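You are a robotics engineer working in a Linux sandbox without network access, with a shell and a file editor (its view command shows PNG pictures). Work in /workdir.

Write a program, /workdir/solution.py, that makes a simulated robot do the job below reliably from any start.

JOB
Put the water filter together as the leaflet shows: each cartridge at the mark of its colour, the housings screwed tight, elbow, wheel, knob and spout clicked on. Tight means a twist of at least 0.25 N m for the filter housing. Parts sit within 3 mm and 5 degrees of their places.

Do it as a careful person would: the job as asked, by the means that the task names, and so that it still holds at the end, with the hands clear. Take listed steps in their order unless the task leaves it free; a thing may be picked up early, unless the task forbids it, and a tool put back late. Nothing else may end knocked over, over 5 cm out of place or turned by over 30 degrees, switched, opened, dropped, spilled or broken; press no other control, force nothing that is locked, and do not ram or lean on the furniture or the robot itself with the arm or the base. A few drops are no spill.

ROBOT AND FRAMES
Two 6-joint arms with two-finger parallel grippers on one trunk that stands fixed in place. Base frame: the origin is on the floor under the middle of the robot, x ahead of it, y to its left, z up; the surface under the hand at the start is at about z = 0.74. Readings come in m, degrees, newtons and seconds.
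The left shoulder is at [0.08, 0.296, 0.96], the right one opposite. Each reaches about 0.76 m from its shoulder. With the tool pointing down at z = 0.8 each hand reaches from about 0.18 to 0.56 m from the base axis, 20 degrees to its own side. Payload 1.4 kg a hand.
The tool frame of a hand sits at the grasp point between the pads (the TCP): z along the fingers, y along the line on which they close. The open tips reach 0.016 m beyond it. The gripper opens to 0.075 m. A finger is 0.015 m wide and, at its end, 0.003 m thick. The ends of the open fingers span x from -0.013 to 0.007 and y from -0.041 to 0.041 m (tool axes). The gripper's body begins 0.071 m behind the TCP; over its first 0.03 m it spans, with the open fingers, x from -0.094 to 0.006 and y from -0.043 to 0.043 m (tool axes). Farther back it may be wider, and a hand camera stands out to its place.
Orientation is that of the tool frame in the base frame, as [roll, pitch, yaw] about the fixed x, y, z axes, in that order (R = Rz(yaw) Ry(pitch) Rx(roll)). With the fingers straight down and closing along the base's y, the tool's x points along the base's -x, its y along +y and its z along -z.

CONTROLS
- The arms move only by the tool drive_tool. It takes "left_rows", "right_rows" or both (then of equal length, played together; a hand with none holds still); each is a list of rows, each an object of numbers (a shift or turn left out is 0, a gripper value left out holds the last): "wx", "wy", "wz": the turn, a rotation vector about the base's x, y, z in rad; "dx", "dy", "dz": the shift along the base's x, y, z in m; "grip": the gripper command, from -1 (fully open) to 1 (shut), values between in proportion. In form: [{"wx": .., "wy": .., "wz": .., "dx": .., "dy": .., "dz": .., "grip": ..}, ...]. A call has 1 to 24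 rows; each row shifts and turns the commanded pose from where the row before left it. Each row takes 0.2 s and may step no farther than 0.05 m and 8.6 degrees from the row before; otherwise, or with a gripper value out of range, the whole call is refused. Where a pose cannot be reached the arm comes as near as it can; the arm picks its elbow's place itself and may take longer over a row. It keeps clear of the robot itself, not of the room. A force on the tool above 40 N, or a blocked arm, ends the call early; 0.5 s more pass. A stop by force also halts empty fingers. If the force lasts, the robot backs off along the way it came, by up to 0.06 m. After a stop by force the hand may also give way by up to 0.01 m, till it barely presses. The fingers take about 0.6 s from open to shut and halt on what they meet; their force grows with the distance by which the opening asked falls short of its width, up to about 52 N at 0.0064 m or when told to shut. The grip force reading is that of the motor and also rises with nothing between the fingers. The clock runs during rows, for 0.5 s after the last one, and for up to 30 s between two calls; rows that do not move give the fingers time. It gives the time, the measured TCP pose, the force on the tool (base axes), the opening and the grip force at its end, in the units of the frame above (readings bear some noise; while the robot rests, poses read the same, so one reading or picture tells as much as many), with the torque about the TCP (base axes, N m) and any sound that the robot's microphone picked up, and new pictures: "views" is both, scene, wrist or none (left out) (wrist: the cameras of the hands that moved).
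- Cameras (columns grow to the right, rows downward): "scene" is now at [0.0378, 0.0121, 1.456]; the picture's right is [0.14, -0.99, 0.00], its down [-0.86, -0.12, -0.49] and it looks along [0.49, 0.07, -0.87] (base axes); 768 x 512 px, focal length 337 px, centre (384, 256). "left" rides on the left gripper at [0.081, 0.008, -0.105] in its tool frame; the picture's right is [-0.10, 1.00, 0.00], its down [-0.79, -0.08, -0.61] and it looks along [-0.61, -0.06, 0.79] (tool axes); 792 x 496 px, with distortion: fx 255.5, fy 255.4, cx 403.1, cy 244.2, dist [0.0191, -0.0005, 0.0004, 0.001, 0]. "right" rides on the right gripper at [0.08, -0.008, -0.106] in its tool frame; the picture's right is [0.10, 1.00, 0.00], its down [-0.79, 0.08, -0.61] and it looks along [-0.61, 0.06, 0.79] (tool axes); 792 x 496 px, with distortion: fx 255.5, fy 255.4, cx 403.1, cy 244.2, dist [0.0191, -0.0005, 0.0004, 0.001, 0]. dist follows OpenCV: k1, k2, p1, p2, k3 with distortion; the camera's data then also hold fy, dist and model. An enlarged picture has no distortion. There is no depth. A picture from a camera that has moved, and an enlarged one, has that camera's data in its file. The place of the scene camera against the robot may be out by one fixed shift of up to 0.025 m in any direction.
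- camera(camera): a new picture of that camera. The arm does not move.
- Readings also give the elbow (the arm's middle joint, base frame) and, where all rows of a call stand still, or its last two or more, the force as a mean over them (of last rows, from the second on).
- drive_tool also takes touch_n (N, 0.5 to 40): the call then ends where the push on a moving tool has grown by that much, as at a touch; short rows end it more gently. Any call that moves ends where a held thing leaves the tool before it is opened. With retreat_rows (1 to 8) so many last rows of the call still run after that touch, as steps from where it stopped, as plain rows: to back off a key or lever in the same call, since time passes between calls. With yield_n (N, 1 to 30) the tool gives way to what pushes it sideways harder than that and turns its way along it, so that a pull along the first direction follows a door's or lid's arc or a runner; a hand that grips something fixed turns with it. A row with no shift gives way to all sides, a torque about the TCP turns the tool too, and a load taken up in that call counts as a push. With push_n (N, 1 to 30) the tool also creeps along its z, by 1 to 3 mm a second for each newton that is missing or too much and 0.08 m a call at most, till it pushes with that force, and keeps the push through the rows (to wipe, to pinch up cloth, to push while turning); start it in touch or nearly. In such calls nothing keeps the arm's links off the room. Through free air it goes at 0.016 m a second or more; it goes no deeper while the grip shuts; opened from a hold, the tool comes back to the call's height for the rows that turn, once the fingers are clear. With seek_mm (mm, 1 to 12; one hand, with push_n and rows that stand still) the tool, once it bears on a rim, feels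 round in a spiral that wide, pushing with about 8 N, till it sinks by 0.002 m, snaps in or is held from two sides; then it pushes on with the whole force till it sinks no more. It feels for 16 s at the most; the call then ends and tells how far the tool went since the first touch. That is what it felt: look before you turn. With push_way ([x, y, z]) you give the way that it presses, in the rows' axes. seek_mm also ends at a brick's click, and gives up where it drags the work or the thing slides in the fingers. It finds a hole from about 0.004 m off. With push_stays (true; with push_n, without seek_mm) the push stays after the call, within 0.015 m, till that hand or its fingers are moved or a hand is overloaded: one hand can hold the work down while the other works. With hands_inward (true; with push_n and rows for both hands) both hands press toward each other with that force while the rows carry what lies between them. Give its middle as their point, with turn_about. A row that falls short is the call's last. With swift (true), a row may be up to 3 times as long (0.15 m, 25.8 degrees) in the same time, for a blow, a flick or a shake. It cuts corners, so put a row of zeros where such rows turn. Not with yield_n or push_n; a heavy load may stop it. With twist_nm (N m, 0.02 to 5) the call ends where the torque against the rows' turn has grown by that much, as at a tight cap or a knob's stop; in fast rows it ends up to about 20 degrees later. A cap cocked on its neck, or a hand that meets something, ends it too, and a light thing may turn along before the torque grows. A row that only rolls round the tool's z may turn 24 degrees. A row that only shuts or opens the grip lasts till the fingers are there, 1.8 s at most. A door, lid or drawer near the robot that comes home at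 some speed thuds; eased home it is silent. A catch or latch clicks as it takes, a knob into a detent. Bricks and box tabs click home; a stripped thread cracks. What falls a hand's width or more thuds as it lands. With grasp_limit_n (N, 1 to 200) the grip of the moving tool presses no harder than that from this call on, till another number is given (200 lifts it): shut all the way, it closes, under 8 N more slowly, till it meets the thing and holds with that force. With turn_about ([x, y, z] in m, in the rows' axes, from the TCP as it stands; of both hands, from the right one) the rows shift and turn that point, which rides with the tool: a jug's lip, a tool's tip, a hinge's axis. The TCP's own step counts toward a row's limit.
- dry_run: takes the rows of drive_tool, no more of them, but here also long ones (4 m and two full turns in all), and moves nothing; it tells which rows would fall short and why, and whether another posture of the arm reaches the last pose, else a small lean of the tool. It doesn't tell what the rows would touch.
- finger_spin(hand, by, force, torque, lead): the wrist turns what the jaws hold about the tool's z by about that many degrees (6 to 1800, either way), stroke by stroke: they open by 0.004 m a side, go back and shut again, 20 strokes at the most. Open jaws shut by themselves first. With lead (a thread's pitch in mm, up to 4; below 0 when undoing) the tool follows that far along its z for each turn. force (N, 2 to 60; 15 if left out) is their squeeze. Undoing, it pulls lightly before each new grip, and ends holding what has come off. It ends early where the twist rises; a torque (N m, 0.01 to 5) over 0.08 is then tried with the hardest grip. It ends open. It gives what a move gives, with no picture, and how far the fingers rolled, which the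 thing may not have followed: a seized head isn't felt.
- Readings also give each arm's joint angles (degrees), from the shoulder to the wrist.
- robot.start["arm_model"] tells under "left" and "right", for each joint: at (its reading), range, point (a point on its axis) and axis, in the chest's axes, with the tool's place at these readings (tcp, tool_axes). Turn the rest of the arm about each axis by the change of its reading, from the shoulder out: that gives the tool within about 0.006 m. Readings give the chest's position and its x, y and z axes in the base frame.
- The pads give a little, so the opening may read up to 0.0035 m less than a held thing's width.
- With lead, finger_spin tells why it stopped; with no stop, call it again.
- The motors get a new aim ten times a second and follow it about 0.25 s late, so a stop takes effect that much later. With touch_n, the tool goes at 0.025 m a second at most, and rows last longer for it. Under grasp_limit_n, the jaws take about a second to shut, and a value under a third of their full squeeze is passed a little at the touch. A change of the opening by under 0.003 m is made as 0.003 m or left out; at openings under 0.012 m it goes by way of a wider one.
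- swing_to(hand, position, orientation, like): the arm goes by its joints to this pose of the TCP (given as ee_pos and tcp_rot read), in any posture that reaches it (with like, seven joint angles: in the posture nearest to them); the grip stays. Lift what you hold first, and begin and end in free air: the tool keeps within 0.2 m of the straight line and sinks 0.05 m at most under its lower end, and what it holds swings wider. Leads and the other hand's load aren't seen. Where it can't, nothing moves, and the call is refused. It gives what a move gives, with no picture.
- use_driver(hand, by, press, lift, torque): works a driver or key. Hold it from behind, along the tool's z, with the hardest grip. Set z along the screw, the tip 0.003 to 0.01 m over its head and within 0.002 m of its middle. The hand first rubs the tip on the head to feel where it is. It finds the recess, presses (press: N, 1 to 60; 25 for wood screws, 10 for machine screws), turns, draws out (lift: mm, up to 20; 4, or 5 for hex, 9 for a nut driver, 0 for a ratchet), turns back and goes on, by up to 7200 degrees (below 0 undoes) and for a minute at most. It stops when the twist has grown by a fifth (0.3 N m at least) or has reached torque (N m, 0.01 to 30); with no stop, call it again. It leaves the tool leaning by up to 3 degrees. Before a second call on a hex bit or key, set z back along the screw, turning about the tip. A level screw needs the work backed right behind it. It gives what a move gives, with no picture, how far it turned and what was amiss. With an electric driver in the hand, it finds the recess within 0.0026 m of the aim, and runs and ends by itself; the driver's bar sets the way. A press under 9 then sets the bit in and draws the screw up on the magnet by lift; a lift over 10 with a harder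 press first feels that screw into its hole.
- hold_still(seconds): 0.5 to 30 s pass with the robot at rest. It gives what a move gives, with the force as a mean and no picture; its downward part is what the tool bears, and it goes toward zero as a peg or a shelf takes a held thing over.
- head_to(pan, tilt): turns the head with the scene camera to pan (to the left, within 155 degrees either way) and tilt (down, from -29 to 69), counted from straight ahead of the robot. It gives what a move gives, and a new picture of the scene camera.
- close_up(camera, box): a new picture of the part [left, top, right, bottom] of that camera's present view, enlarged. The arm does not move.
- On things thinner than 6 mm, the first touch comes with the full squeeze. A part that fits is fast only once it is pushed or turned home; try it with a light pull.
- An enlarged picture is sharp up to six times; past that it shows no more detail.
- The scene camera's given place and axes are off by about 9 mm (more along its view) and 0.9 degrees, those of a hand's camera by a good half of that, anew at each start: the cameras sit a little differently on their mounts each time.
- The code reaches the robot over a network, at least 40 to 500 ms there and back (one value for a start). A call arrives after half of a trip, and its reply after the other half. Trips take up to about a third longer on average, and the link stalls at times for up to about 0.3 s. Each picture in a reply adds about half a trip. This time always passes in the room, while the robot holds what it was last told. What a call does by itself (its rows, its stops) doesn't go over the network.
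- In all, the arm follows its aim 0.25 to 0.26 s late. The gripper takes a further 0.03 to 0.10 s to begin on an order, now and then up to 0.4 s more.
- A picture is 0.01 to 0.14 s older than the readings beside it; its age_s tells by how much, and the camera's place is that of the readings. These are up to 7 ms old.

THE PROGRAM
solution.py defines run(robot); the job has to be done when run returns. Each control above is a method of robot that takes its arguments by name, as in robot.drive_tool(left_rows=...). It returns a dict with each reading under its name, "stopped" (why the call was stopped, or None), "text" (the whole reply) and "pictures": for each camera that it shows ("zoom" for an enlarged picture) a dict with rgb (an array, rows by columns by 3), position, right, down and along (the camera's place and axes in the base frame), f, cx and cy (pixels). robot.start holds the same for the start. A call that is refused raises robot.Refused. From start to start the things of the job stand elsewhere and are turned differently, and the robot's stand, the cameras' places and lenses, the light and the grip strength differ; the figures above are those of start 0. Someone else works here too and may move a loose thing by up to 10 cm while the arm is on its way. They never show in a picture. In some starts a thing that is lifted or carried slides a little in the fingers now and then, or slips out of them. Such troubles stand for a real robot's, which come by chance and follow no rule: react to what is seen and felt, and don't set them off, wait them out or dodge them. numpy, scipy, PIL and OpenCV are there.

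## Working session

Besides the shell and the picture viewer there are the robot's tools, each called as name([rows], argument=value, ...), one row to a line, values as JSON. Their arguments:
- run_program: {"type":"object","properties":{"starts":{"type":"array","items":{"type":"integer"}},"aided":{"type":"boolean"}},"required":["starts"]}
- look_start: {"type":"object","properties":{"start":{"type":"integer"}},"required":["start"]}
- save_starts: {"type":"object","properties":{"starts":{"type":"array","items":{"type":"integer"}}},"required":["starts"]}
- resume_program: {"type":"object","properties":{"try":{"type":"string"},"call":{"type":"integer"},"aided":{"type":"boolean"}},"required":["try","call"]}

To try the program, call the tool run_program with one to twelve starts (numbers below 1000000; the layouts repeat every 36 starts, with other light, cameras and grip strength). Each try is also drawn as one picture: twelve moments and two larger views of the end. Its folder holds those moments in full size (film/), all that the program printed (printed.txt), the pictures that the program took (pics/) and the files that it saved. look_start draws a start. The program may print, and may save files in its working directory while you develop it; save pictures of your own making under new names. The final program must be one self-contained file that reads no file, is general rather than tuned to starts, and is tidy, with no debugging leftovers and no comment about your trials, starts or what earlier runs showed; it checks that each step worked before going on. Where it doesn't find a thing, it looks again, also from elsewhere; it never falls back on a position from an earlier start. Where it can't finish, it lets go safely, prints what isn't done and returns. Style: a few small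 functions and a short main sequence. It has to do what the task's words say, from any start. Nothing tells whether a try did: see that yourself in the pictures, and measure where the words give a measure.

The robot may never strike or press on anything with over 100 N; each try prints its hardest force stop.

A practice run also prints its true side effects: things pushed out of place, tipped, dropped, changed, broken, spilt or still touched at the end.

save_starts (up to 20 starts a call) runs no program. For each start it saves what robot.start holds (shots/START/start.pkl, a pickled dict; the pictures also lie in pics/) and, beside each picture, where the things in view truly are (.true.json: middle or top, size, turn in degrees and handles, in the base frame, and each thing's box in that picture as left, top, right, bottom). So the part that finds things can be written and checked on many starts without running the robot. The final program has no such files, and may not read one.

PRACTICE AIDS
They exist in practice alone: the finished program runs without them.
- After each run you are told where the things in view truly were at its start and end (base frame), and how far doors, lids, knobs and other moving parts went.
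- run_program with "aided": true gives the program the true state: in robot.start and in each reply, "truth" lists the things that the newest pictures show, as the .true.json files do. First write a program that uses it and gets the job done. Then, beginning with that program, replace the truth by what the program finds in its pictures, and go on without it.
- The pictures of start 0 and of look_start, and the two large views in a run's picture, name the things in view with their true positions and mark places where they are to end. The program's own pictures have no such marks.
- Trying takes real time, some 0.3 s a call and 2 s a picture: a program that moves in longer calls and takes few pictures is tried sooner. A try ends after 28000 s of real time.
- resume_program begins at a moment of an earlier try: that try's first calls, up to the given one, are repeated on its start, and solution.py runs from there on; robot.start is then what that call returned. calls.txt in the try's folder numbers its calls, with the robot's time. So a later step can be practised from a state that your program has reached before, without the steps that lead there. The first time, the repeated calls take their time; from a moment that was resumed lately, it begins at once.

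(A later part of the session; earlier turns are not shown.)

```bash
cd /workdir && cat src/job.py
```

```text
# ---------------------------------------------------------------- keeping track of things

CLUTTER = Shape(box((150, 900), (-800, 800), (0, 920))), np.eye(4)
GAZE = 0, 53


def unknown(cell):
    return [thing for thing in cell.things if thing.local is None]


def clear_view(cell):
    for arm in cell.arms:
        if arm.held is None:
            park(arm, CLUTTER)


def survey(cell):
    """Finds the things whose places are not known: with the head turned three ways, and then with the hands."""
    for gaze in (GAZE, (22, 50), (-22, 50)):
        if unknown(cell):
            cell.head.turn(*gaze)
            view = cell.head.whole()
            cell.outline = table_top(view) if cell.outline is None else cell.outline
        for thing in unknown(cell):
            cell.find(thing, cell.head, view)
            if thing is cell.base and thing.local is not None and not cell.head.level_known:
                thing.put(cell.head.level(thing.X))
                view = cell.head.whole()
                cell.outline = table_top(view)
    cell.head.turn(*GAZE)
    for arm, (y, heading) in itertools.product(cell.arms, ((0.55, -0.3), (0.12, 0.2))):
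        if unknown(cell) and arm.sightings and arm.held is None:
            travel(arm, pose(tool_axes(heading * SIDE[arm.name], 0.25), (0.36, y * SIDE[arm.name], 1.0)), CLUTTER)
            view = arm.whole()
            for thing in unknown(cell):
                cell.find(thing, arm, view)
            park(arm, CLUTTER)


def strayed(thing):
    """Whether the head's camera shows that a loose thing has gone. One that has only shifted is followed."""
    cell = thing.cell
    if thing.local is None or thing.fast or thing is cell.leaflet or isinstance(thing.carrier, Arm):
        return False
    for shifts, yaw in [(3, 3)] + [(35, 10), (3, 3)] * (thing is cell.base):
        view = cell.head.zoom(apply(thing.X, thing.kind.corners), 0.01 + 3 * shifts * MM)
        fit = cell.fit(thing, thing.X, [view], doubt((shifts, shifts, 3 if thing.carrier else 1), (0.5, 0.5, yaw)))
        if merit(fit) > 0.55 and norm(apply(fit.X - thing.X, thing.kind.middle)) + 0.1 * angle_between(fit.X[:3, 0], thing.X[:3, 0]) > 4 * MM:
            say('shifted', thing.kind.name, (fit.X - thing.X)[:3, 3] / MM)
            thing.put(fit.X, thing.carrier)
        if fit.count < 25 or shifts == 3 and fit.share > (0.7 if thing is cell.base else 0.45):
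            return False
    return True


def review(cell, *wanted):
    """Checks that the loose things are where they were, and looks for those that have gone or are wanted."""
    gone = [thing for thing in cell.things if strayed(thing)]
    if gone or any(thing.local is None for thing in wanted):
        clear_view(cell)
        former = {thing: (thing.local, thing.carrier) for thing in gone if strayed(thing)}
        say('gone', [thing.kind.name for thing in gone], [thing.kind.name for thing in former], [thing.kind.name for thing in unknown(cell)])
        for thing in former:
            thing.forget()
        survey(cell)
        for thing, (local, carrier) in former.items():
            if thing.local is None:
                thing.local, thing.carrier = local, carrier
            elif thing is cell.base and local[:3, 0] @ thing.X[:3, 0] < 0:
                thing.put(thing.X @ pose(rz(math.pi)))
    for thing in wanted:
        if thing.local is None:
            raise Setback(f"the {thing.kind.name} is nowhere to be seen")


def calibrate(arm):
    """Learns where the fingers are in the hand's camera, and where that camera truly is as the arm moves."""
    cell = arm.cell
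    clear_view(cell)
    review(cell, cell.base)
    X, T, arm.sightings = cell.base.X, arm.tool(), []
    view = arm.zoom(apply(T, lattice((-0.03, 0.005), (-0.055, 0.055), (-0.03, 0.016))), 0.015)
    view = View(view.picture, inv(T) @ view.T)
    fit = Fit(finger_shape(arm.width / MM), np.eye(4), [view], np.zeros(3), doubt(5, 0.4))
    if fit.share > 0.6:
        arm.sight(fit, np.eye(4), view.T, doubt(0.2, 1), True)
    marks = apply(X, lattice((-0.17, -0.1, -0.015, 0.07, 0.16), (-0.04, 0.03), DECK * MM))
    stops = lookouts(arm, marks, 8, cell.chance)
    for i in range(len(stops)):
        travel(arm, arm.tool(stops.pop(0 if i == 0 else norm(stops - arm.q).argmin())))
        view = arm.zoom(marks, 0.04)
        spread = doubt(*[(14, 3), (14, 3), (10, 2.5), (7, 1.5), (5, 1)][min(len(arm.sightings), 4)])
        fit = Fit(BASE.shape, X, [view.behind(cell.bodies(cell.base))], view.eye + 0.12 * view.T[:3, 2], spread)
        if fit.share > 0.6:
            arm.sight(fit, X, view.T, doubt(0.4, 0.1))
    park(arm)
    if len(arm.sightings) < 5 or strayed(cell.base) or (cell.base.X != X).any():
        raise Setback(f"the {arm.name} arm could not be calibrated on the base")


def read_marks(cell):
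    """Puts the cartridges in the order of the marks of their colours."""
    marks = np.array([lattice((x - 8, x, x + 8), -46, DECK) for x in NECKS]) * MM
    view = cell.head.zoom(apply(cell.base.X, marks.reshape(-1, 3)), 0.04)
    mark, deck = [np.median(sample(view.log, view.pixels(apply(cell.base.X, marks + (x, 0, 0)))), 1) for x in (0, 0.035)]
    tint = (mark - deck) @ TINT + WHITE
    say('marks', tint.round(2).tolist())
    cell.cartridges = min(itertools.permutations(cell.cartridges), key=lambda order: norm(tint - [c.kind.colour for c in order]).sum())


def back_off(arm, empty):
    """Lifts a hand clear of its work; to empty it, puts down on the table what it still holds."""
    if arm.held is not None:
        arm.jaws(0)
        listen(arm, arm.held)
        if not grips_it(arm, arm.way):
            arm.held.forget()
            arm.held = None
        elif arm.held.fast:
            let_go(arm, arm.cell.base)
    if arm.held is None and arm.squeeze > 5:
        arm.jaws(arm.width + 0.012)
    for _ in range(5):
        T = raised(arm.tool(), 0.025)
        if clearance(arm, arm.q[None], arm.width, obstacles(arm), load_of(arm))[0] > 0.025 or margin(arm.joints(T)) < 0:
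            break
        arm.glide(T)
    if empty and arm.held is not None:
        set_down(arm, Plan(arm.held, arm.held.seat, 0.02).bring(arm, aside=True)[1])


def stand_back(cell, empty=True):
    for arm in cell.arms:
        back_off(arm, empty)
    clear_view(cell)


def persist(cell, task, *args):
    """Does a task, backing off and starting anew after each setback, for a number of times."""
    for arm in cell.arms:
        arm.mishaps = []
    for left in range(6, -1, -1):
        try:
            if left < 6:
                stand_back(cell, empty=left % 2 == 0)
            return task(*args)
        except (Setback, cell.robot.Refused, ValueError, cv2.error) as trouble:
            say('SETBACK', repr(trouble), [f.name for f in traceback.extract_tb(trouble.__traceback__)])
            snap_whole(*cell.arms, cell.head)
            for arm in cell.arms:
                arm.mishaps.append(arm.tool())
            if not left:
                raise Setback(trouble)


# ---------------------------------------------------------------- the leaflet's steps

PITCH, TIGHT = 3 * MM, 0.4


def inspect(arm, ring, seat):
    """Sees how a ring has landed round its neck: flat, on the rim, or hanging from it."""
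    base, ring.local = arm.cell.base, raised(seat, 0.008)
    look_at_base(arm, seat)
    view = close_view(arm, ring)
    guesses = [seat, raised(seat, 0.016), *seat @ pose(rz(circle(6))) @ shift(0, 0, 9) @ pose(rx(14 * DEG))]
    fit = max((arm.cell.fit(ring, base.X @ X, [view], doubt(2, 4)) for X in guesses), key=merit)
    report(fit, 'inspect')
    if fit.share < 0.5:
        raise Setback("the ring is not round its neck")
    ring.put(fit.X, base)
    state(arm, ring, seat, 'inspected')
    ring.fast = (ring.local - seat)[2, 3] < 3 * MM and ring.local[2, 2] > math.cos(4.5 * DEG)


def push_down(ring, seat):
    """Wipes a hanging ring's high side outwards off the neck's rim with the shut fingers; gives the arm."""
    base, (normal, middle) = ring.cell.base, ring.local[:3, 2:].T
    out = unit((seat[:3, 3] - middle - 0.01 * normal) * (1, 1, 0))
    high = middle + 0.028 * unit(out - normal * (normal @ out)) + 3.5 * MM * normal
    spot = copy.copy(ring)
    spot.local = pose(p=high + 5 * MM * UP)
    arm, way = best_hold(spot, TOUCHES)
    say('push down', arm.name, desc(spot.X @ way.T), out, (high - seat[:3, 3]) / MM)
    park(arm.cell.other(arm))
    travel(arm, above(spot.X @ way.T))
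    arm.jaws(0)
    look_at_base(arm, seat)
    over, down, outside = base.X @ pose(spot.local[:3, :3], [spot.local[:3, 3], high - 5 * MM * UP, seat[:3, 3] + 0.029 * out + 0.009 * UP]) @ way.T
    arm.settle(over, way.pad)
    snap(arm, ring.middle, 'push', 0.05)
    for T in (down, outside):
        arm.glide(T, 0.1, free=False)
        say('pushed', apply(arm.tool() - T, way.pad) / MM, arm.force)
        snap(arm, ring.middle, 'pushed', 0.05)
    arm.glide(pose(p=(over - outside)[:3, 3] * UP) @ outside)
    withdraw(arm, 0.013)
    return arm


def lay(ring, seat):
    """Lets a ring drop over its neck from just above it, and pushes it down if it hangs."""
    if ring.carrier is not ring.cell.base:
        arm, over = fetch(ring, raised(seat, 0.02), 0.004)
        fingertips = -apply(inv(ring.local), PROBES)[:, 2].min()
        hover(arm, over, max(0, fingertips - 3 * MM))
        let_go(arm, ring.cell.base)
        inspect(arm, ring, seat)
    for _ in range(3):
        if not ring.fast:
            inspect(push_down(ring, seat), ring, seat)
    if not ring.fast:
        raise Setback("the ring hangs on its neck")
    ring.local = seat


def stand(housing, seat):
    """Lowers a housing over its cartridge till it rests on the thread."""
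    base = housing.cell.base
    arm, resting = fetch(housing, raised(seat, 0.0125), 0.08)
    hover(arm, resting, 0.084)
    if arm.glide(holding_at(arm, base.X @ resting, 0.03), touch_n=15):
        raise Setback("the housing has met something on its way down")
    line_up(arm, resting, 0.024)
    descend(arm, base.X @ resting, 0.008)
    if coax(arm, base.X @ resting) > 0.011:
        raise Setback("the housing does not go down to its neck")
    let_go(arm, base)
    housing.local = resting


def turn_down(arm, housing, way, angle, pace):
    """One stroke at a housing's cap; gives the twist with which it has ended."""
    def turned():
        return bearing((inv(housing.X) @ arm.tool() @ inv(way.T))[:3, 0])

    shut(arm, housing, way)
    resists = wind(arm, housing, way, 0, angle, pace, 3, twist_nm=0.3)
    say('   turned %.0f' % (turned() / DEG), 'torque %.2f' % twist(arm, housing), resists, step_between(housing.X @ pose(rz(turned())) @ way.T, arm.tool(), apply(arm.tool(), way.pad)) / np.repeat((MM, DEG), 3), arm.force, arm.torque)
    at = turned()
    for _ in range(8 if resists else 0):
        if twist(arm, housing) < 1.25 * TIGHT and at > angle - 8 * DEG:
            wind(arm, housing, way, at, at - 2.5 * DEG, 0.3, 3)
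            at -= 2.5 * DEG
            say('   step %.1f %.1f' % (at / DEG, turned() / DEG), 'torque %.2f' % twist(arm, housing), arm.force, arm.torque)
    reached = twist(arm, housing)
    arm.press(arm.tool(), way.pad, np.zeros(3))
    arm.jaws(way.opening)
    wind(arm, housing, way, turned(), 0, 1)
    return reached


def screw(housing, seat):
    """Stands a housing on its neck and turns it by its cap, stroke by stroke, till it is down and tight."""
    if housing.carrier is not housing.cell.base:
        stand(housing, seat)
    housing.local = raised(seat, (housing.local - seat)[2, 3])
    arm, way, angle = stroke(housing, CAP_GRIPS, -120 * DEG)
    say('stroke', arm.name, desc(housing.X @ way.T), angle / DEG)
    approach(arm, housing, way)
    tight = False
    for count in range(int(-6 * 360 * DEG / angle)):
        if count % 3 == 0 or tight:
            height = measure(arm, housing, seat)[2]
        housing.local = raised(seat, max(height, 4 * MM))
        if tight:
            break
        arm.settle(housing.X @ way.T, way.pad, 2 * MM, 2)
        tight = turn_down(arm, housing, way, angle, 1 if height > 6.5 * MM else 0.5) >= TIGHT
        height += PITCH * angle / (2 * math.pi)
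    withdraw(arm, way.opening)
    housing.fast = tight and height < 6.5 * MM
    if not housing.fast:
        raise Setback("the housing is not screwed down")


def turn_on(thing, seat):
    """The angle by which a thing is turned on its seat."""
    return bearing((inv(thing.cell.base.X @ seat) @ thing.X)[:3, 0])


def sight_spout(spout, seat):
    """Sees how the spout is turned in its socket; gives whether it was seen clearly."""
    seen = match_turn(spout, look_round(spout, seat), UP, spout.X[:3, 3], 24)
    say('sight_spout', turn_on(spout, seat) / DEG, true_turn())
    return seen


def swivel(spout, seat):
    """Turns the spout, loose in its socket, till one more hold can set it right; gives the arm and the way for that."""
    for _ in range(7):
        spout.local = leaning(seat, turn_on(spout, seat), 2)
        if not sight_spout(spout, seat):
            raise Setback("the spout is not in its socket")
        yaw, angles = turn_on(spout, seat), swivels(spout, seat)
        nearest = angles[(np.abs(wrap(angles - yaw)) + 0.01 * np.abs(angles)).argmin()]
        wrong = nearest + wrap(yaw - nearest)
        if abs(wrong) < 12 * DEG:
            with suppress(Setback):
                return stroke(spout, SPOUT.grips, -wrong)[:2]
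        spout.local = seat @ pose(rz(wrong))
        arm, way, angle = stroke(spout, SWIVEL_GRIPS, -wrong - math.copysign(2 * DEG, wrong))
        say('swivel', wrong / DEG, arm.name, desc(spout.X @ way.T), way.at / MM, angle / DEG)
        spout.local = leaning(seat, wrong, 2)
        approach(arm, spout, way)
        shut(arm, spout, way)
        spout.local = seat @ pose(rz(wrong))
        wind(arm, spout, way, 0, angle, 0.5)
        spout.local = seat @ pose(rz(wrong + angle))
        withdraw(arm, way.opening)
    raise Setback("the spout does not turn")


def take_again(thing, seat):
    """Grips a part that stands loosely on its seat, and sets it straight; gives the arm."""
    arm, way = swivel(thing, seat) if thing.kind is SPOUT else best_hold(thing, thing.kind.grips)
    say('press grip', arm.name, desc(thing.X @ way.T), way.at / MM)
    take(arm, thing, way)
    look_at_base(arm, seat)
    look_in_hand(arm)
    say('taken again', turn_on(thing, seat) / DEG, true_turn())
    if thing.kind is SPOUT:
        sight_spout(thing, seat)
    arm.glide(holding_at(arm, arm.cell.base.X @ as_turned(thing, seat)), free=False)
    say('set straight', turn_on(thing, seat) / DEG, true_turn())
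    return arm


def as_turned(thing, seat):
    """A seat, turned as the thing is if that is round."""
    return seat @ pose(rz(thing.kind.round * turn_on(thing, seat)))


def plug(thing, seat, depth):
    """Puts a part on its pin or in its socket and presses it home: till it clicks, or a cartridge till it is down."""
    base, clicks = thing.cell.base, thing.kind not in CARTRIDGES
    if thing.carrier is not base:
        arm, turned = fetch(thing, seat, depth)
        insert(arm, turned, depth)
        if thing.kind is SPOUT:
            let_go(arm, base)
            thing.local = turned
    if thing.carrier is base:
        arm = take_again(thing, seat)
    seat = as_turned(thing, seat)
    push_home(arm, seat, 31 if clicks else 12)
    let_go(arm, base)
    listen(arm, thing)
    thing.local = seat
    if not clicks:
        off = measure(arm, thing, seat)
        thing.fast = norm(off[:2]) < 3 * MM and off[2] < 2.5 * MM and norm(off[3:5]) < 4.5 * DEG
    if not thing.fast:
        raise Setback(f"the {thing.kind.name} does not sit fast")
    thing.local = seat


def steps(cell):
    """The steps in the leaflet's order: what is done, with which part, and that part's seat on the base."""
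    def leftwards(X):
        return X[1, 3]

    necks = [shift(x, 0, DECK) for x in NECKS]
    order = sorted(range(3), key=lambda i: leftwards(cell.base.X @ necks[i]))
    rings, housings = [sorted(things, key=lambda thing: 0 if thing.local is None else leftwards(thing.X))
                       for things in (cell.rings, cell.housings)]
    return [*[(lay, ring, necks[i]) for ring, i in zip(rings, order)],
            *[(partial(plug, depth=0.024), cell.cartridges[i], necks[i]) for i in order],
            *[(screw, housing, necks[i]) for housing, i in zip(housings[::-1], order[::-1])],
            (partial(plug, depth=0.014), cell.elbow, shift(-170, 28, DECK) @ pose(rz(math.pi))),
            (partial(plug, depth=0.008), cell.wheel, shift(-170, -28, DECK)),
            (partial(plug, depth=0.012), cell.knob, shift(160, -28, DECK)),
            (partial(plug, depth=0.022), cell.spout, shift(160, 30, DECK) @ pose(rz(-math.pi / 2)))]


def mount(step, thing, seat):
    """Does one step, going on from where its part is now: on the table, in a hand or loose on its seat."""
    cell = thing.cell
    review(cell, thing)
    thing.seat = seat
    if not thing.fast and not isinstance(thing.carrier, Arm):
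        off = inv(cell.base.X @ seat) @ thing.X
        seated = norm(off[:2, 3]) < 4 * MM + 0.15 * thing.kind.radius and off[2, 3] < 0.022 and off[2, 2] > 0.85
        thing.put(thing.X, cell.base if seated else None)
    if not thing.fast:
        step(thing, seat)


def run(robot):
    cell = Cell(robot)
    try:
        for arm in cell.arms:
            persist(cell, calibrate, arm)
        persist(cell, survey, cell)
        read_marks(cell)
        for step in steps(cell):
            persist(cell, mount, *step)
    except Setback as trouble:
        print(f"Stopped: {trouble}.")
    with suppress(Setback):
        persist(cell, stand_back, cell)
    undone = [thing.kind.name for thing in cell.things if thing.kind.grips and not thing.fast]
    print("Not mounted: " + ", ".join(undone) if undone else "The water filter is put together.")
```

run_program(starts=[449,437,438,435,453,433], aided=true)

```text
start 449: the program ran to its end; ended at 792 s after 449 calls; force stops 0; side effects: none; picture: runs/038_start449/film.png
truly, at the start (base frame, m): filter base middle [0.63, -0.011, 0.769], turned -81.0 degrees; sealing ring middle [0.444, 0.073, 0.756], turned -100.0 degrees; sediment cartridge middle [0.634, 0.27, 0.785], turned -59.0 degrees; sealing ring middle [0.428, -0.016, 0.756], turned -100.0 degrees; carbon cartridge middle [0.713, 0.322, 0.785], turned -177.0 degrees; sealing ring middle [0.412, -0.105, 0.756], turned -100.0 degrees; mineral cartridge middle [0.416, 0.316, 0.785], turned 138.0 degrees; filter housing middle [0.466, -0.293, 0.768], turned 100.0 degrees; filter housing middle [0.398, -0.443, 0.768], turned -67.0 degrees; filter housing middle [0.67, -0.472, 0.768], turned 48.0 degrees; inlet elbow middle [0.544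, 0.326, 0.749], turned 108.0 degrees; month wheel middle [0.433, 0.195, 0.746], turned -147.0 degrees; flow knob middle [0.362, -0.3, 0.751], turned -29.0 degrees; swan neck spout middle [0.676, -0.339, 0.829], turned 26.0 degrees; seal rest middle [0.428, -0.016, 0.747], turned -100.0 degrees
truly, at the end (base frame, m): filter base middle [0.63, -0.011, 0.769], turned -81.0 degrees; sealing ring middle [0.444, 0.073, 0.756], turned -100.0 degrees; sediment cartridge middle [0.634, 0.27, 0.785], turned -59.0 degrees; sealing ring middle [0.428, -0.016, 0.756], turned -100.0 degrees; carbon cartridge middle [0.713, 0.322, 0.785], turned -177.0 degrees; sealing ring middle [0.412, -0.105, 0.756], turned -100.0 degrees; mineral cartridge middle [0.416, 0.316, 0.785], turned 138.0 degrees; filter housing middle [0.466, -0.293, 0.768], turned 100.0 degrees; filter housing middle [0.398, -0.443, 0.768], turned -67.0 degrees; filter housing middle [0.67, -0.472, 0.768], turned 48.0 degrees; inlet elbow middle [0.629, 0.168, 0.792], turned -82.0 degrees; month wheel middle [0.433, 0.195, 0.746], turned -147.0 degrees; flow knob middle [0.362, -0.3, 0.751], turned -29.0 degrees; swan neck spout middle [0.649, -0.172, 0.86], turned -78.0 degrees
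True True TRUE {'elbow': (-1.0, 0), 'spout': (3.0, 0)} setbacks 0

start 437: the program ran to its end; ended at 1382 s after 775 calls; force stops 0; side effects: none; picture: runs/038_start437/film.png
truly, at the start (base frame, m): filter base middle [0.591, -0.002, 0.769], turned -75.0 degrees; sealing ring middle [0.407, 0.125, 0.756], turned -92.0 degrees; sediment cartridge middle [0.698, 0.33, 0.785], turned -166.0 degrees; sealing ring middle [0.404, 0.035, 0.756], turned -92.0 degrees; carbon cartridge middle [0.688, 0.443, 0.785], turned -141.0 degrees; sealing ring middle [0.4, -0.055, 0.756], turned -92.0 degrees; mineral cartridge middle [0.478, 0.399, 0.785], turned -86.0 degrees; filter housing middle [0.542, -0.295, 0.8], turned -87.0 degrees; filter housing middle [0.38, -0.418, 0.768], turned -161.0 degrees; filter housing middle [0.51, -0.431, 0.768], turned -70.0 degrees; inlet elbow middle [0.65, 0.269, 0.749], turned -35.0 degrees; month wheel middle [0.436, 0.317, 0.746], turned 10.0 degrees; flow knob middle [0.397, -0.254, 0.751], turned -50.0 degrees; swan neck spout middle [0.646, -0.32, 0.829], turned -36.0 degrees; seal rest middle [0.404, 0.035, 0.747], turned -92.0 degrees; spout block middle [0.671, -0.286, 0.757], turned -126.0 degrees
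truly, at the end (base frame, m): filter base middle [0.592, -0.002, 0.769], turned -76.0 degrees; sealing ring middle [0.407, 0.125, 0.756], turned -92.0 degrees; sediment cartridge middle [0.698, 0.33, 0.785], turned -166.0 degrees; sealing ring middle [0.404, 0.035, 0.756], turned -92.0 degrees; carbon cartridge middle [0.688, 0.443, 0.785], turned -141.0 degrees; sealing ring middle [0.4, -0.055, 0.756], turned -92.0 degrees; mineral cartridge middle [0.478, 0.399, 0.785], turned -86.0 degrees; filter housing middle [0.542, -0.295, 0.8], turned -87.0 degrees; filter housing middle [0.38, -0.418, 0.768], turned -161.0 degrees; filter housing middle [0.51, -0.431, 0.768], turned -70.0 degrees; inlet elbow middle [0.574, 0.176, 0.792], turned -71.0 degrees; month wheel middle [0.436, 0.317, 0.746], turned 10.0 degrees; flow knob middle [0.397, -0.254, 0.751], turned -50.0 degrees; swan neck spout middle [0.626, -0.164, 0.86], turned -68.0 degrees
True True TRUE {'elbow': (5.0, 0), 'spout': (8.0, 0)} setbacks 2

start 438: the program ran to its end; ended at 442 s after 368 calls; force stops 0; side effects: none; picture: runs/038_start438/film.png
truly, at the start (base frame, m): filter base middle [0.567, 0.006, 0.769], turned 85.0 degrees; sealing ring middle [0.377, 0.051, 0.756], turned -85.0 degrees; sediment cartridge middle [0.733, 0.173, 0.785], turned -127.0 degrees; sealing ring middle [0.385, -0.039, 0.756], turned -85.0 degrees; carbon cartridge middle [0.684, 0.353, 0.785], turned 49.0 degrees; sealing ring middle [0.393, -0.129, 0.756], turned -85.0 degrees; mineral cartridge middle [0.462, 0.311, 0.785], turned -146.0 degrees; filter housing middle [0.647, -0.254, 0.8], turned -94.0 degrees; filter housing middle [0.363, -0.488, 0.768], turned -62.0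 degrees; filter housing middle [0.469, -0.555, 0.768], turned 104.0 degrees; inlet elbow middle [0.59, 0.298, 0.749], turned 162.0 degrees; month wheel middle [0.406, 0.141, 0.746], turned 159.0 degrees; flow knob middle [0.361, -0.267, 0.751], turned -81.0 degrees; swan neck spout middle [0.63, -0.386, 0.829], turned 6.0 degrees; seal rest middle [0.385, -0.039, 0.747], turned -85.0 degrees; spout block middle [0.626, -0.344, 0.757], turned -84.0 degrees
truly, at the end (base frame, m): filter base middle [0.567, 0.006, 0.769], turned 85.0 degrees; sealing ring middle [0.377, 0.051, 0.756], turned -85.0 degrees; sediment cartridge middle [0.733, 0.173, 0.785], turned -127.0 degrees; sealing ring middle [0.385, -0.039, 0.756], turned -85.0 degrees; carbon cartridge middle [0.684, 0.353, 0.785], turned 49.0 degrees; sealing ring middle [0.393, -0.129, 0.756], turned -85.0 degrees; mineral cartridge middle [0.462, 0.311, 0.785], turned -146.0 degrees; filter housing middle [0.647, -0.254, 0.8], turned -94.0 degrees; filter housing middle [0.363, -0.488, 0.768], turned -62.0 degrees; filter housing middle [0.469, -0.555, 0.768], turned 104.0 degrees; inlet elbow middle [0.59, 0.298, 0.749], turned 162.0 degrees; month wheel middle [0.406, 0.141, 0.746], turned 159.0 degrees; flow knob middle [0.361, -0.267, 0.751], turned -81.0 degrees; swan neck spout middle [0.589, 0.165, 0.86], turned 86.0 degrees
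Stopped: the elbow is out of reach.
False True TRUE {'elbow': (77.0, 90), 'spout': (1.0, 0)} setbacks 7

start 435: the program ran to its end; ended at 854 s after 446 calls; force stops 0; side effects: none; picture: runs/038_start435/film.png
truly, at the start (base frame, m): filter base middle [0.534, -0.054, 0.769], turned -90.0 degrees; sealing ring middle [0.321, 0.057, 0.756], turned -102.0 degrees; sediment cartridge middle [0.398, 0.162, 0.785], turned -159.0 degrees; sealing ring middle [0.303, -0.031, 0.756], turned -102.0 degrees; carbon cartridge middle [0.658, 0.319, 0.785], turned 18.0 degrees; sealing ring middle [0.285, -0.119, 0.756], turned -102.0 degrees; mineral cartridge middle [0.434, 0.369, 0.785], turned 78.0 degrees; filter housing middle [0.475, -0.373, 0.768], turned 94.0 degrees; filter housing middle [0.256, -0.481, 0.768], turned 69.0 degrees; filter housing middle [0.5, -0.515, 0.768], turned -9.0 degrees; inlet elbow middle [0.435, 0.301, 0.749], turned 80.0 degrees; month wheel middle [0.381, 0.269, 0.746], turned -148.0 degrees; flow knob middle [0.314, -0.235, 0.751], turned -50.0 degrees; swan neck spout middle [0.617, -0.413, 0.829], turned 25.0 degrees; seal rest middle [0.303, -0.031, 0.747], turned -102.0 degrees; spout block middle [0.599, -0.374, 0.757], turned -65.0 degrees
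truly, at the end (base frame, m): filter base middle [0.533, -0.054, 0.769], turned -90.0 degrees; sealing ring middle [0.321, 0.057, 0.756], turned -102.0 degrees; sediment cartridge middle [0.398, 0.162, 0.785], turned -159.0 degrees; sealing ring middle [0.303, -0.031, 0.756], turned -102.0 degrees; carbon cartridge middle [0.658, 0.319, 0.785], turned 18.0 degrees; sealing ring middle [0.285, -0.119, 0.756], turned -102.0 degrees; mineral cartridge middle [0.434, 0.369, 0.785], turned 78.0 degrees; filter housing middle [0.475, -0.373, 0.768], turned 94.0 degrees; filter housing middle [0.256, -0.481, 0.768], turned 69.0 degrees; filter housing middle [0.5, -0.515, 0.768], turned -9.0 degrees; inlet elbow middle [0.562, 0.123, 0.792], turned -92.0 degrees; month wheel middle [0.381, 0.269, 0.746], turned -148.0 degrees; flow knob middle [0.314, -0.235, 0.751], turned -50.0 degrees; swan neck spout middle [0.525, -0.213, 0.86], turned -92.0 degrees
True True TRUE {'elbow': (-2.0, 0), 'spout': (-2.0, 0)} setbacks 0

start 453: the program ran to its end; ended at 632 s after 417 calls; force stops 0; side effects: none; picture: runs/038_start453/film.png
truly, at the start (base frame, m): filter base middle [0.545, 0.16, 0.769], turned -94.0 degrees; sealing ring middle [0.335, 0.26, 0.756], turned -65.0 degrees; sediment cartridge middle [0.586, 0.437, 0.785], turned 86.0 degrees; sealing ring middle [0.373, 0.179, 0.756], turned -65.0 degrees; carbon cartridge middle [0.673, 0.531, 0.785], turned -65.0 degrees; sealing ring middle [0.412, 0.098, 0.756], turned -65.0 degrees; mineral cartridge middle [0.356, 0.51, 0.785], turned -88.0 degrees; filter housing middle [0.345, -0.084, 0.768], turned -69.0 degrees; filter housing middle [0.276, -0.226, 0.768], turned -140.0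 degrees; filter housing middle [0.542, -0.329, 0.768], turned -63.0 degrees; inlet elbow middle [0.517, 0.497, 0.749], turned -59.0 degrees; month wheel middle [0.388, 0.366, 0.746], turned 3.0 degrees; flow knob middle [0.265, -0.103, 0.751], turned 89.0 degrees; swan neck spout middle [0.497, -0.156, 0.829], turned -17.0 degrees; seal rest middle [0.373, 0.179, 0.747], turned -65.0 degrees; spout block middle [0.509, -0.115, 0.757], turned -107.0 degrees
truly, at the end (base frame, m): filter base middle [0.545, 0.16, 0.769], turned -94.0 degrees; sealing ring middle [0.335, 0.26, 0.756], turned -65.0 degrees; sediment cartridge middle [0.586, 0.437, 0.785], turned 86.0 degrees; sealing ring middle [0.373, 0.179, 0.756], turned -65.0 degrees; carbon cartridge middle [0.673, 0.531, 0.785], turned -65.0 degrees; sealing ring middle [0.412, 0.098, 0.756], turned -65.0 degrees; mineral cartridge middle [0.356, 0.51, 0.785], turned -88.0 degrees; filter housing middle [0.345, -0.084, 0.768], turned -69.0 degrees; filter housing middle [0.276, -0.226, 0.768], turned -140.0 degrees; filter housing middle [0.542, -0.329, 0.768], turned -63.0 degrees; inlet elbow middle [0.584, 0.335, 0.792], turned -92.0 degrees; month wheel middle [0.388, 0.366, 0.746], turned 3.0 degrees; flow knob middle [0.265, -0.103, 0.751], turned 89.0 degrees; swan neck spout middle [0.528, -0.005, 0.86], turned -86.0 degrees
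True True TRUE {'elbow': (2.0, 0), 'spout': (8.0, 0)} setbacks 0

start 433: the program ran to its end; ended at 621 s after 381 calls; force stops 0; side effects: none; picture: runs/038_start433/film.png
truly, at the start (base frame, m): filter base middle [0.595, 0.123, 0.769], turned 99.0 degrees; sealing ring middle [0.423, 0.207, 0.756], turned -94.0 degrees; sediment cartridge middle [0.402, 0.329, 0.785], turned 64.0 degrees; sealing ring middle [0.417, 0.117, 0.756], turned -94.0 degrees; carbon cartridge middle [0.606, 0.408, 0.785], turned -69.0 degrees; sealing ring middle [0.411, 0.027, 0.756], turned -94.0 degrees; mineral cartridge middle [0.359, 0.534, 0.785], turned 111.0 degrees; filter housing middle [0.419, -0.092, 0.768], turned -11.0 degrees; filter housing middle [0.314, -0.239, 0.768], turned 95.0 degrees; filter housing middle [0.465, -0.211, 0.768], turned 91.0 degrees; inlet elbow middle [0.357, 0.401, 0.749], turned 28.0 degrees; month wheel middle [0.319, 0.3, 0.746], turned -91.0 degrees; flow knob middle [0.319, 0.057, 0.751], turned 145.0 degrees; swan neck spout middle [0.586, -0.245, 0.829], turned 9.0 degrees; seal rest middle [0.417, 0.117, 0.747], turned -94.0 degrees; spout block middle [0.58, -0.204, 0.757], turned -81.0 degrees
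truly, at the end (base frame, m): filter base middle [0.595, 0.123, 0.769], turned 99.0 degrees; sealing ring middle [0.423, 0.207, 0.756], turned -94.0 degrees; sediment cartridge middle [0.402, 0.329, 0.785], turned 64.0 degrees; sealing ring middle [0.417, 0.117, 0.756], turned -94.0 degrees; carbon cartridge middle [0.606, 0.408, 0.785], turned -69.0 degrees; sealing ring middle [0.411, 0.027, 0.756], turned -94.0 degrees; mineral cartridge middle [0.359, 0.534, 0.785], turned 111.0 degrees; filter housing middle [0.419, -0.092, 0.768], turned -11.0 degrees; filter housing middle [0.314, -0.239, 0.768], turned 95.0 degrees; filter housing middle [0.465, -0.211, 0.768], turned 91.0 degrees; inlet elbow middle [0.595, -0.056, 0.792], turned 96.0 degrees; month wheel middle [0.319, 0.3, 0.746], turned -91.0 degrees; flow knob middle [0.319, 0.057, 0.751], turned 145.0 degrees; swan neck spout middle [0.577, 0.279, 0.86], turned 93.0 degrees
True True TRUE {'elbow': (-3.0, 0), 'spout': (-6.0, 0)} setbacks 0
```

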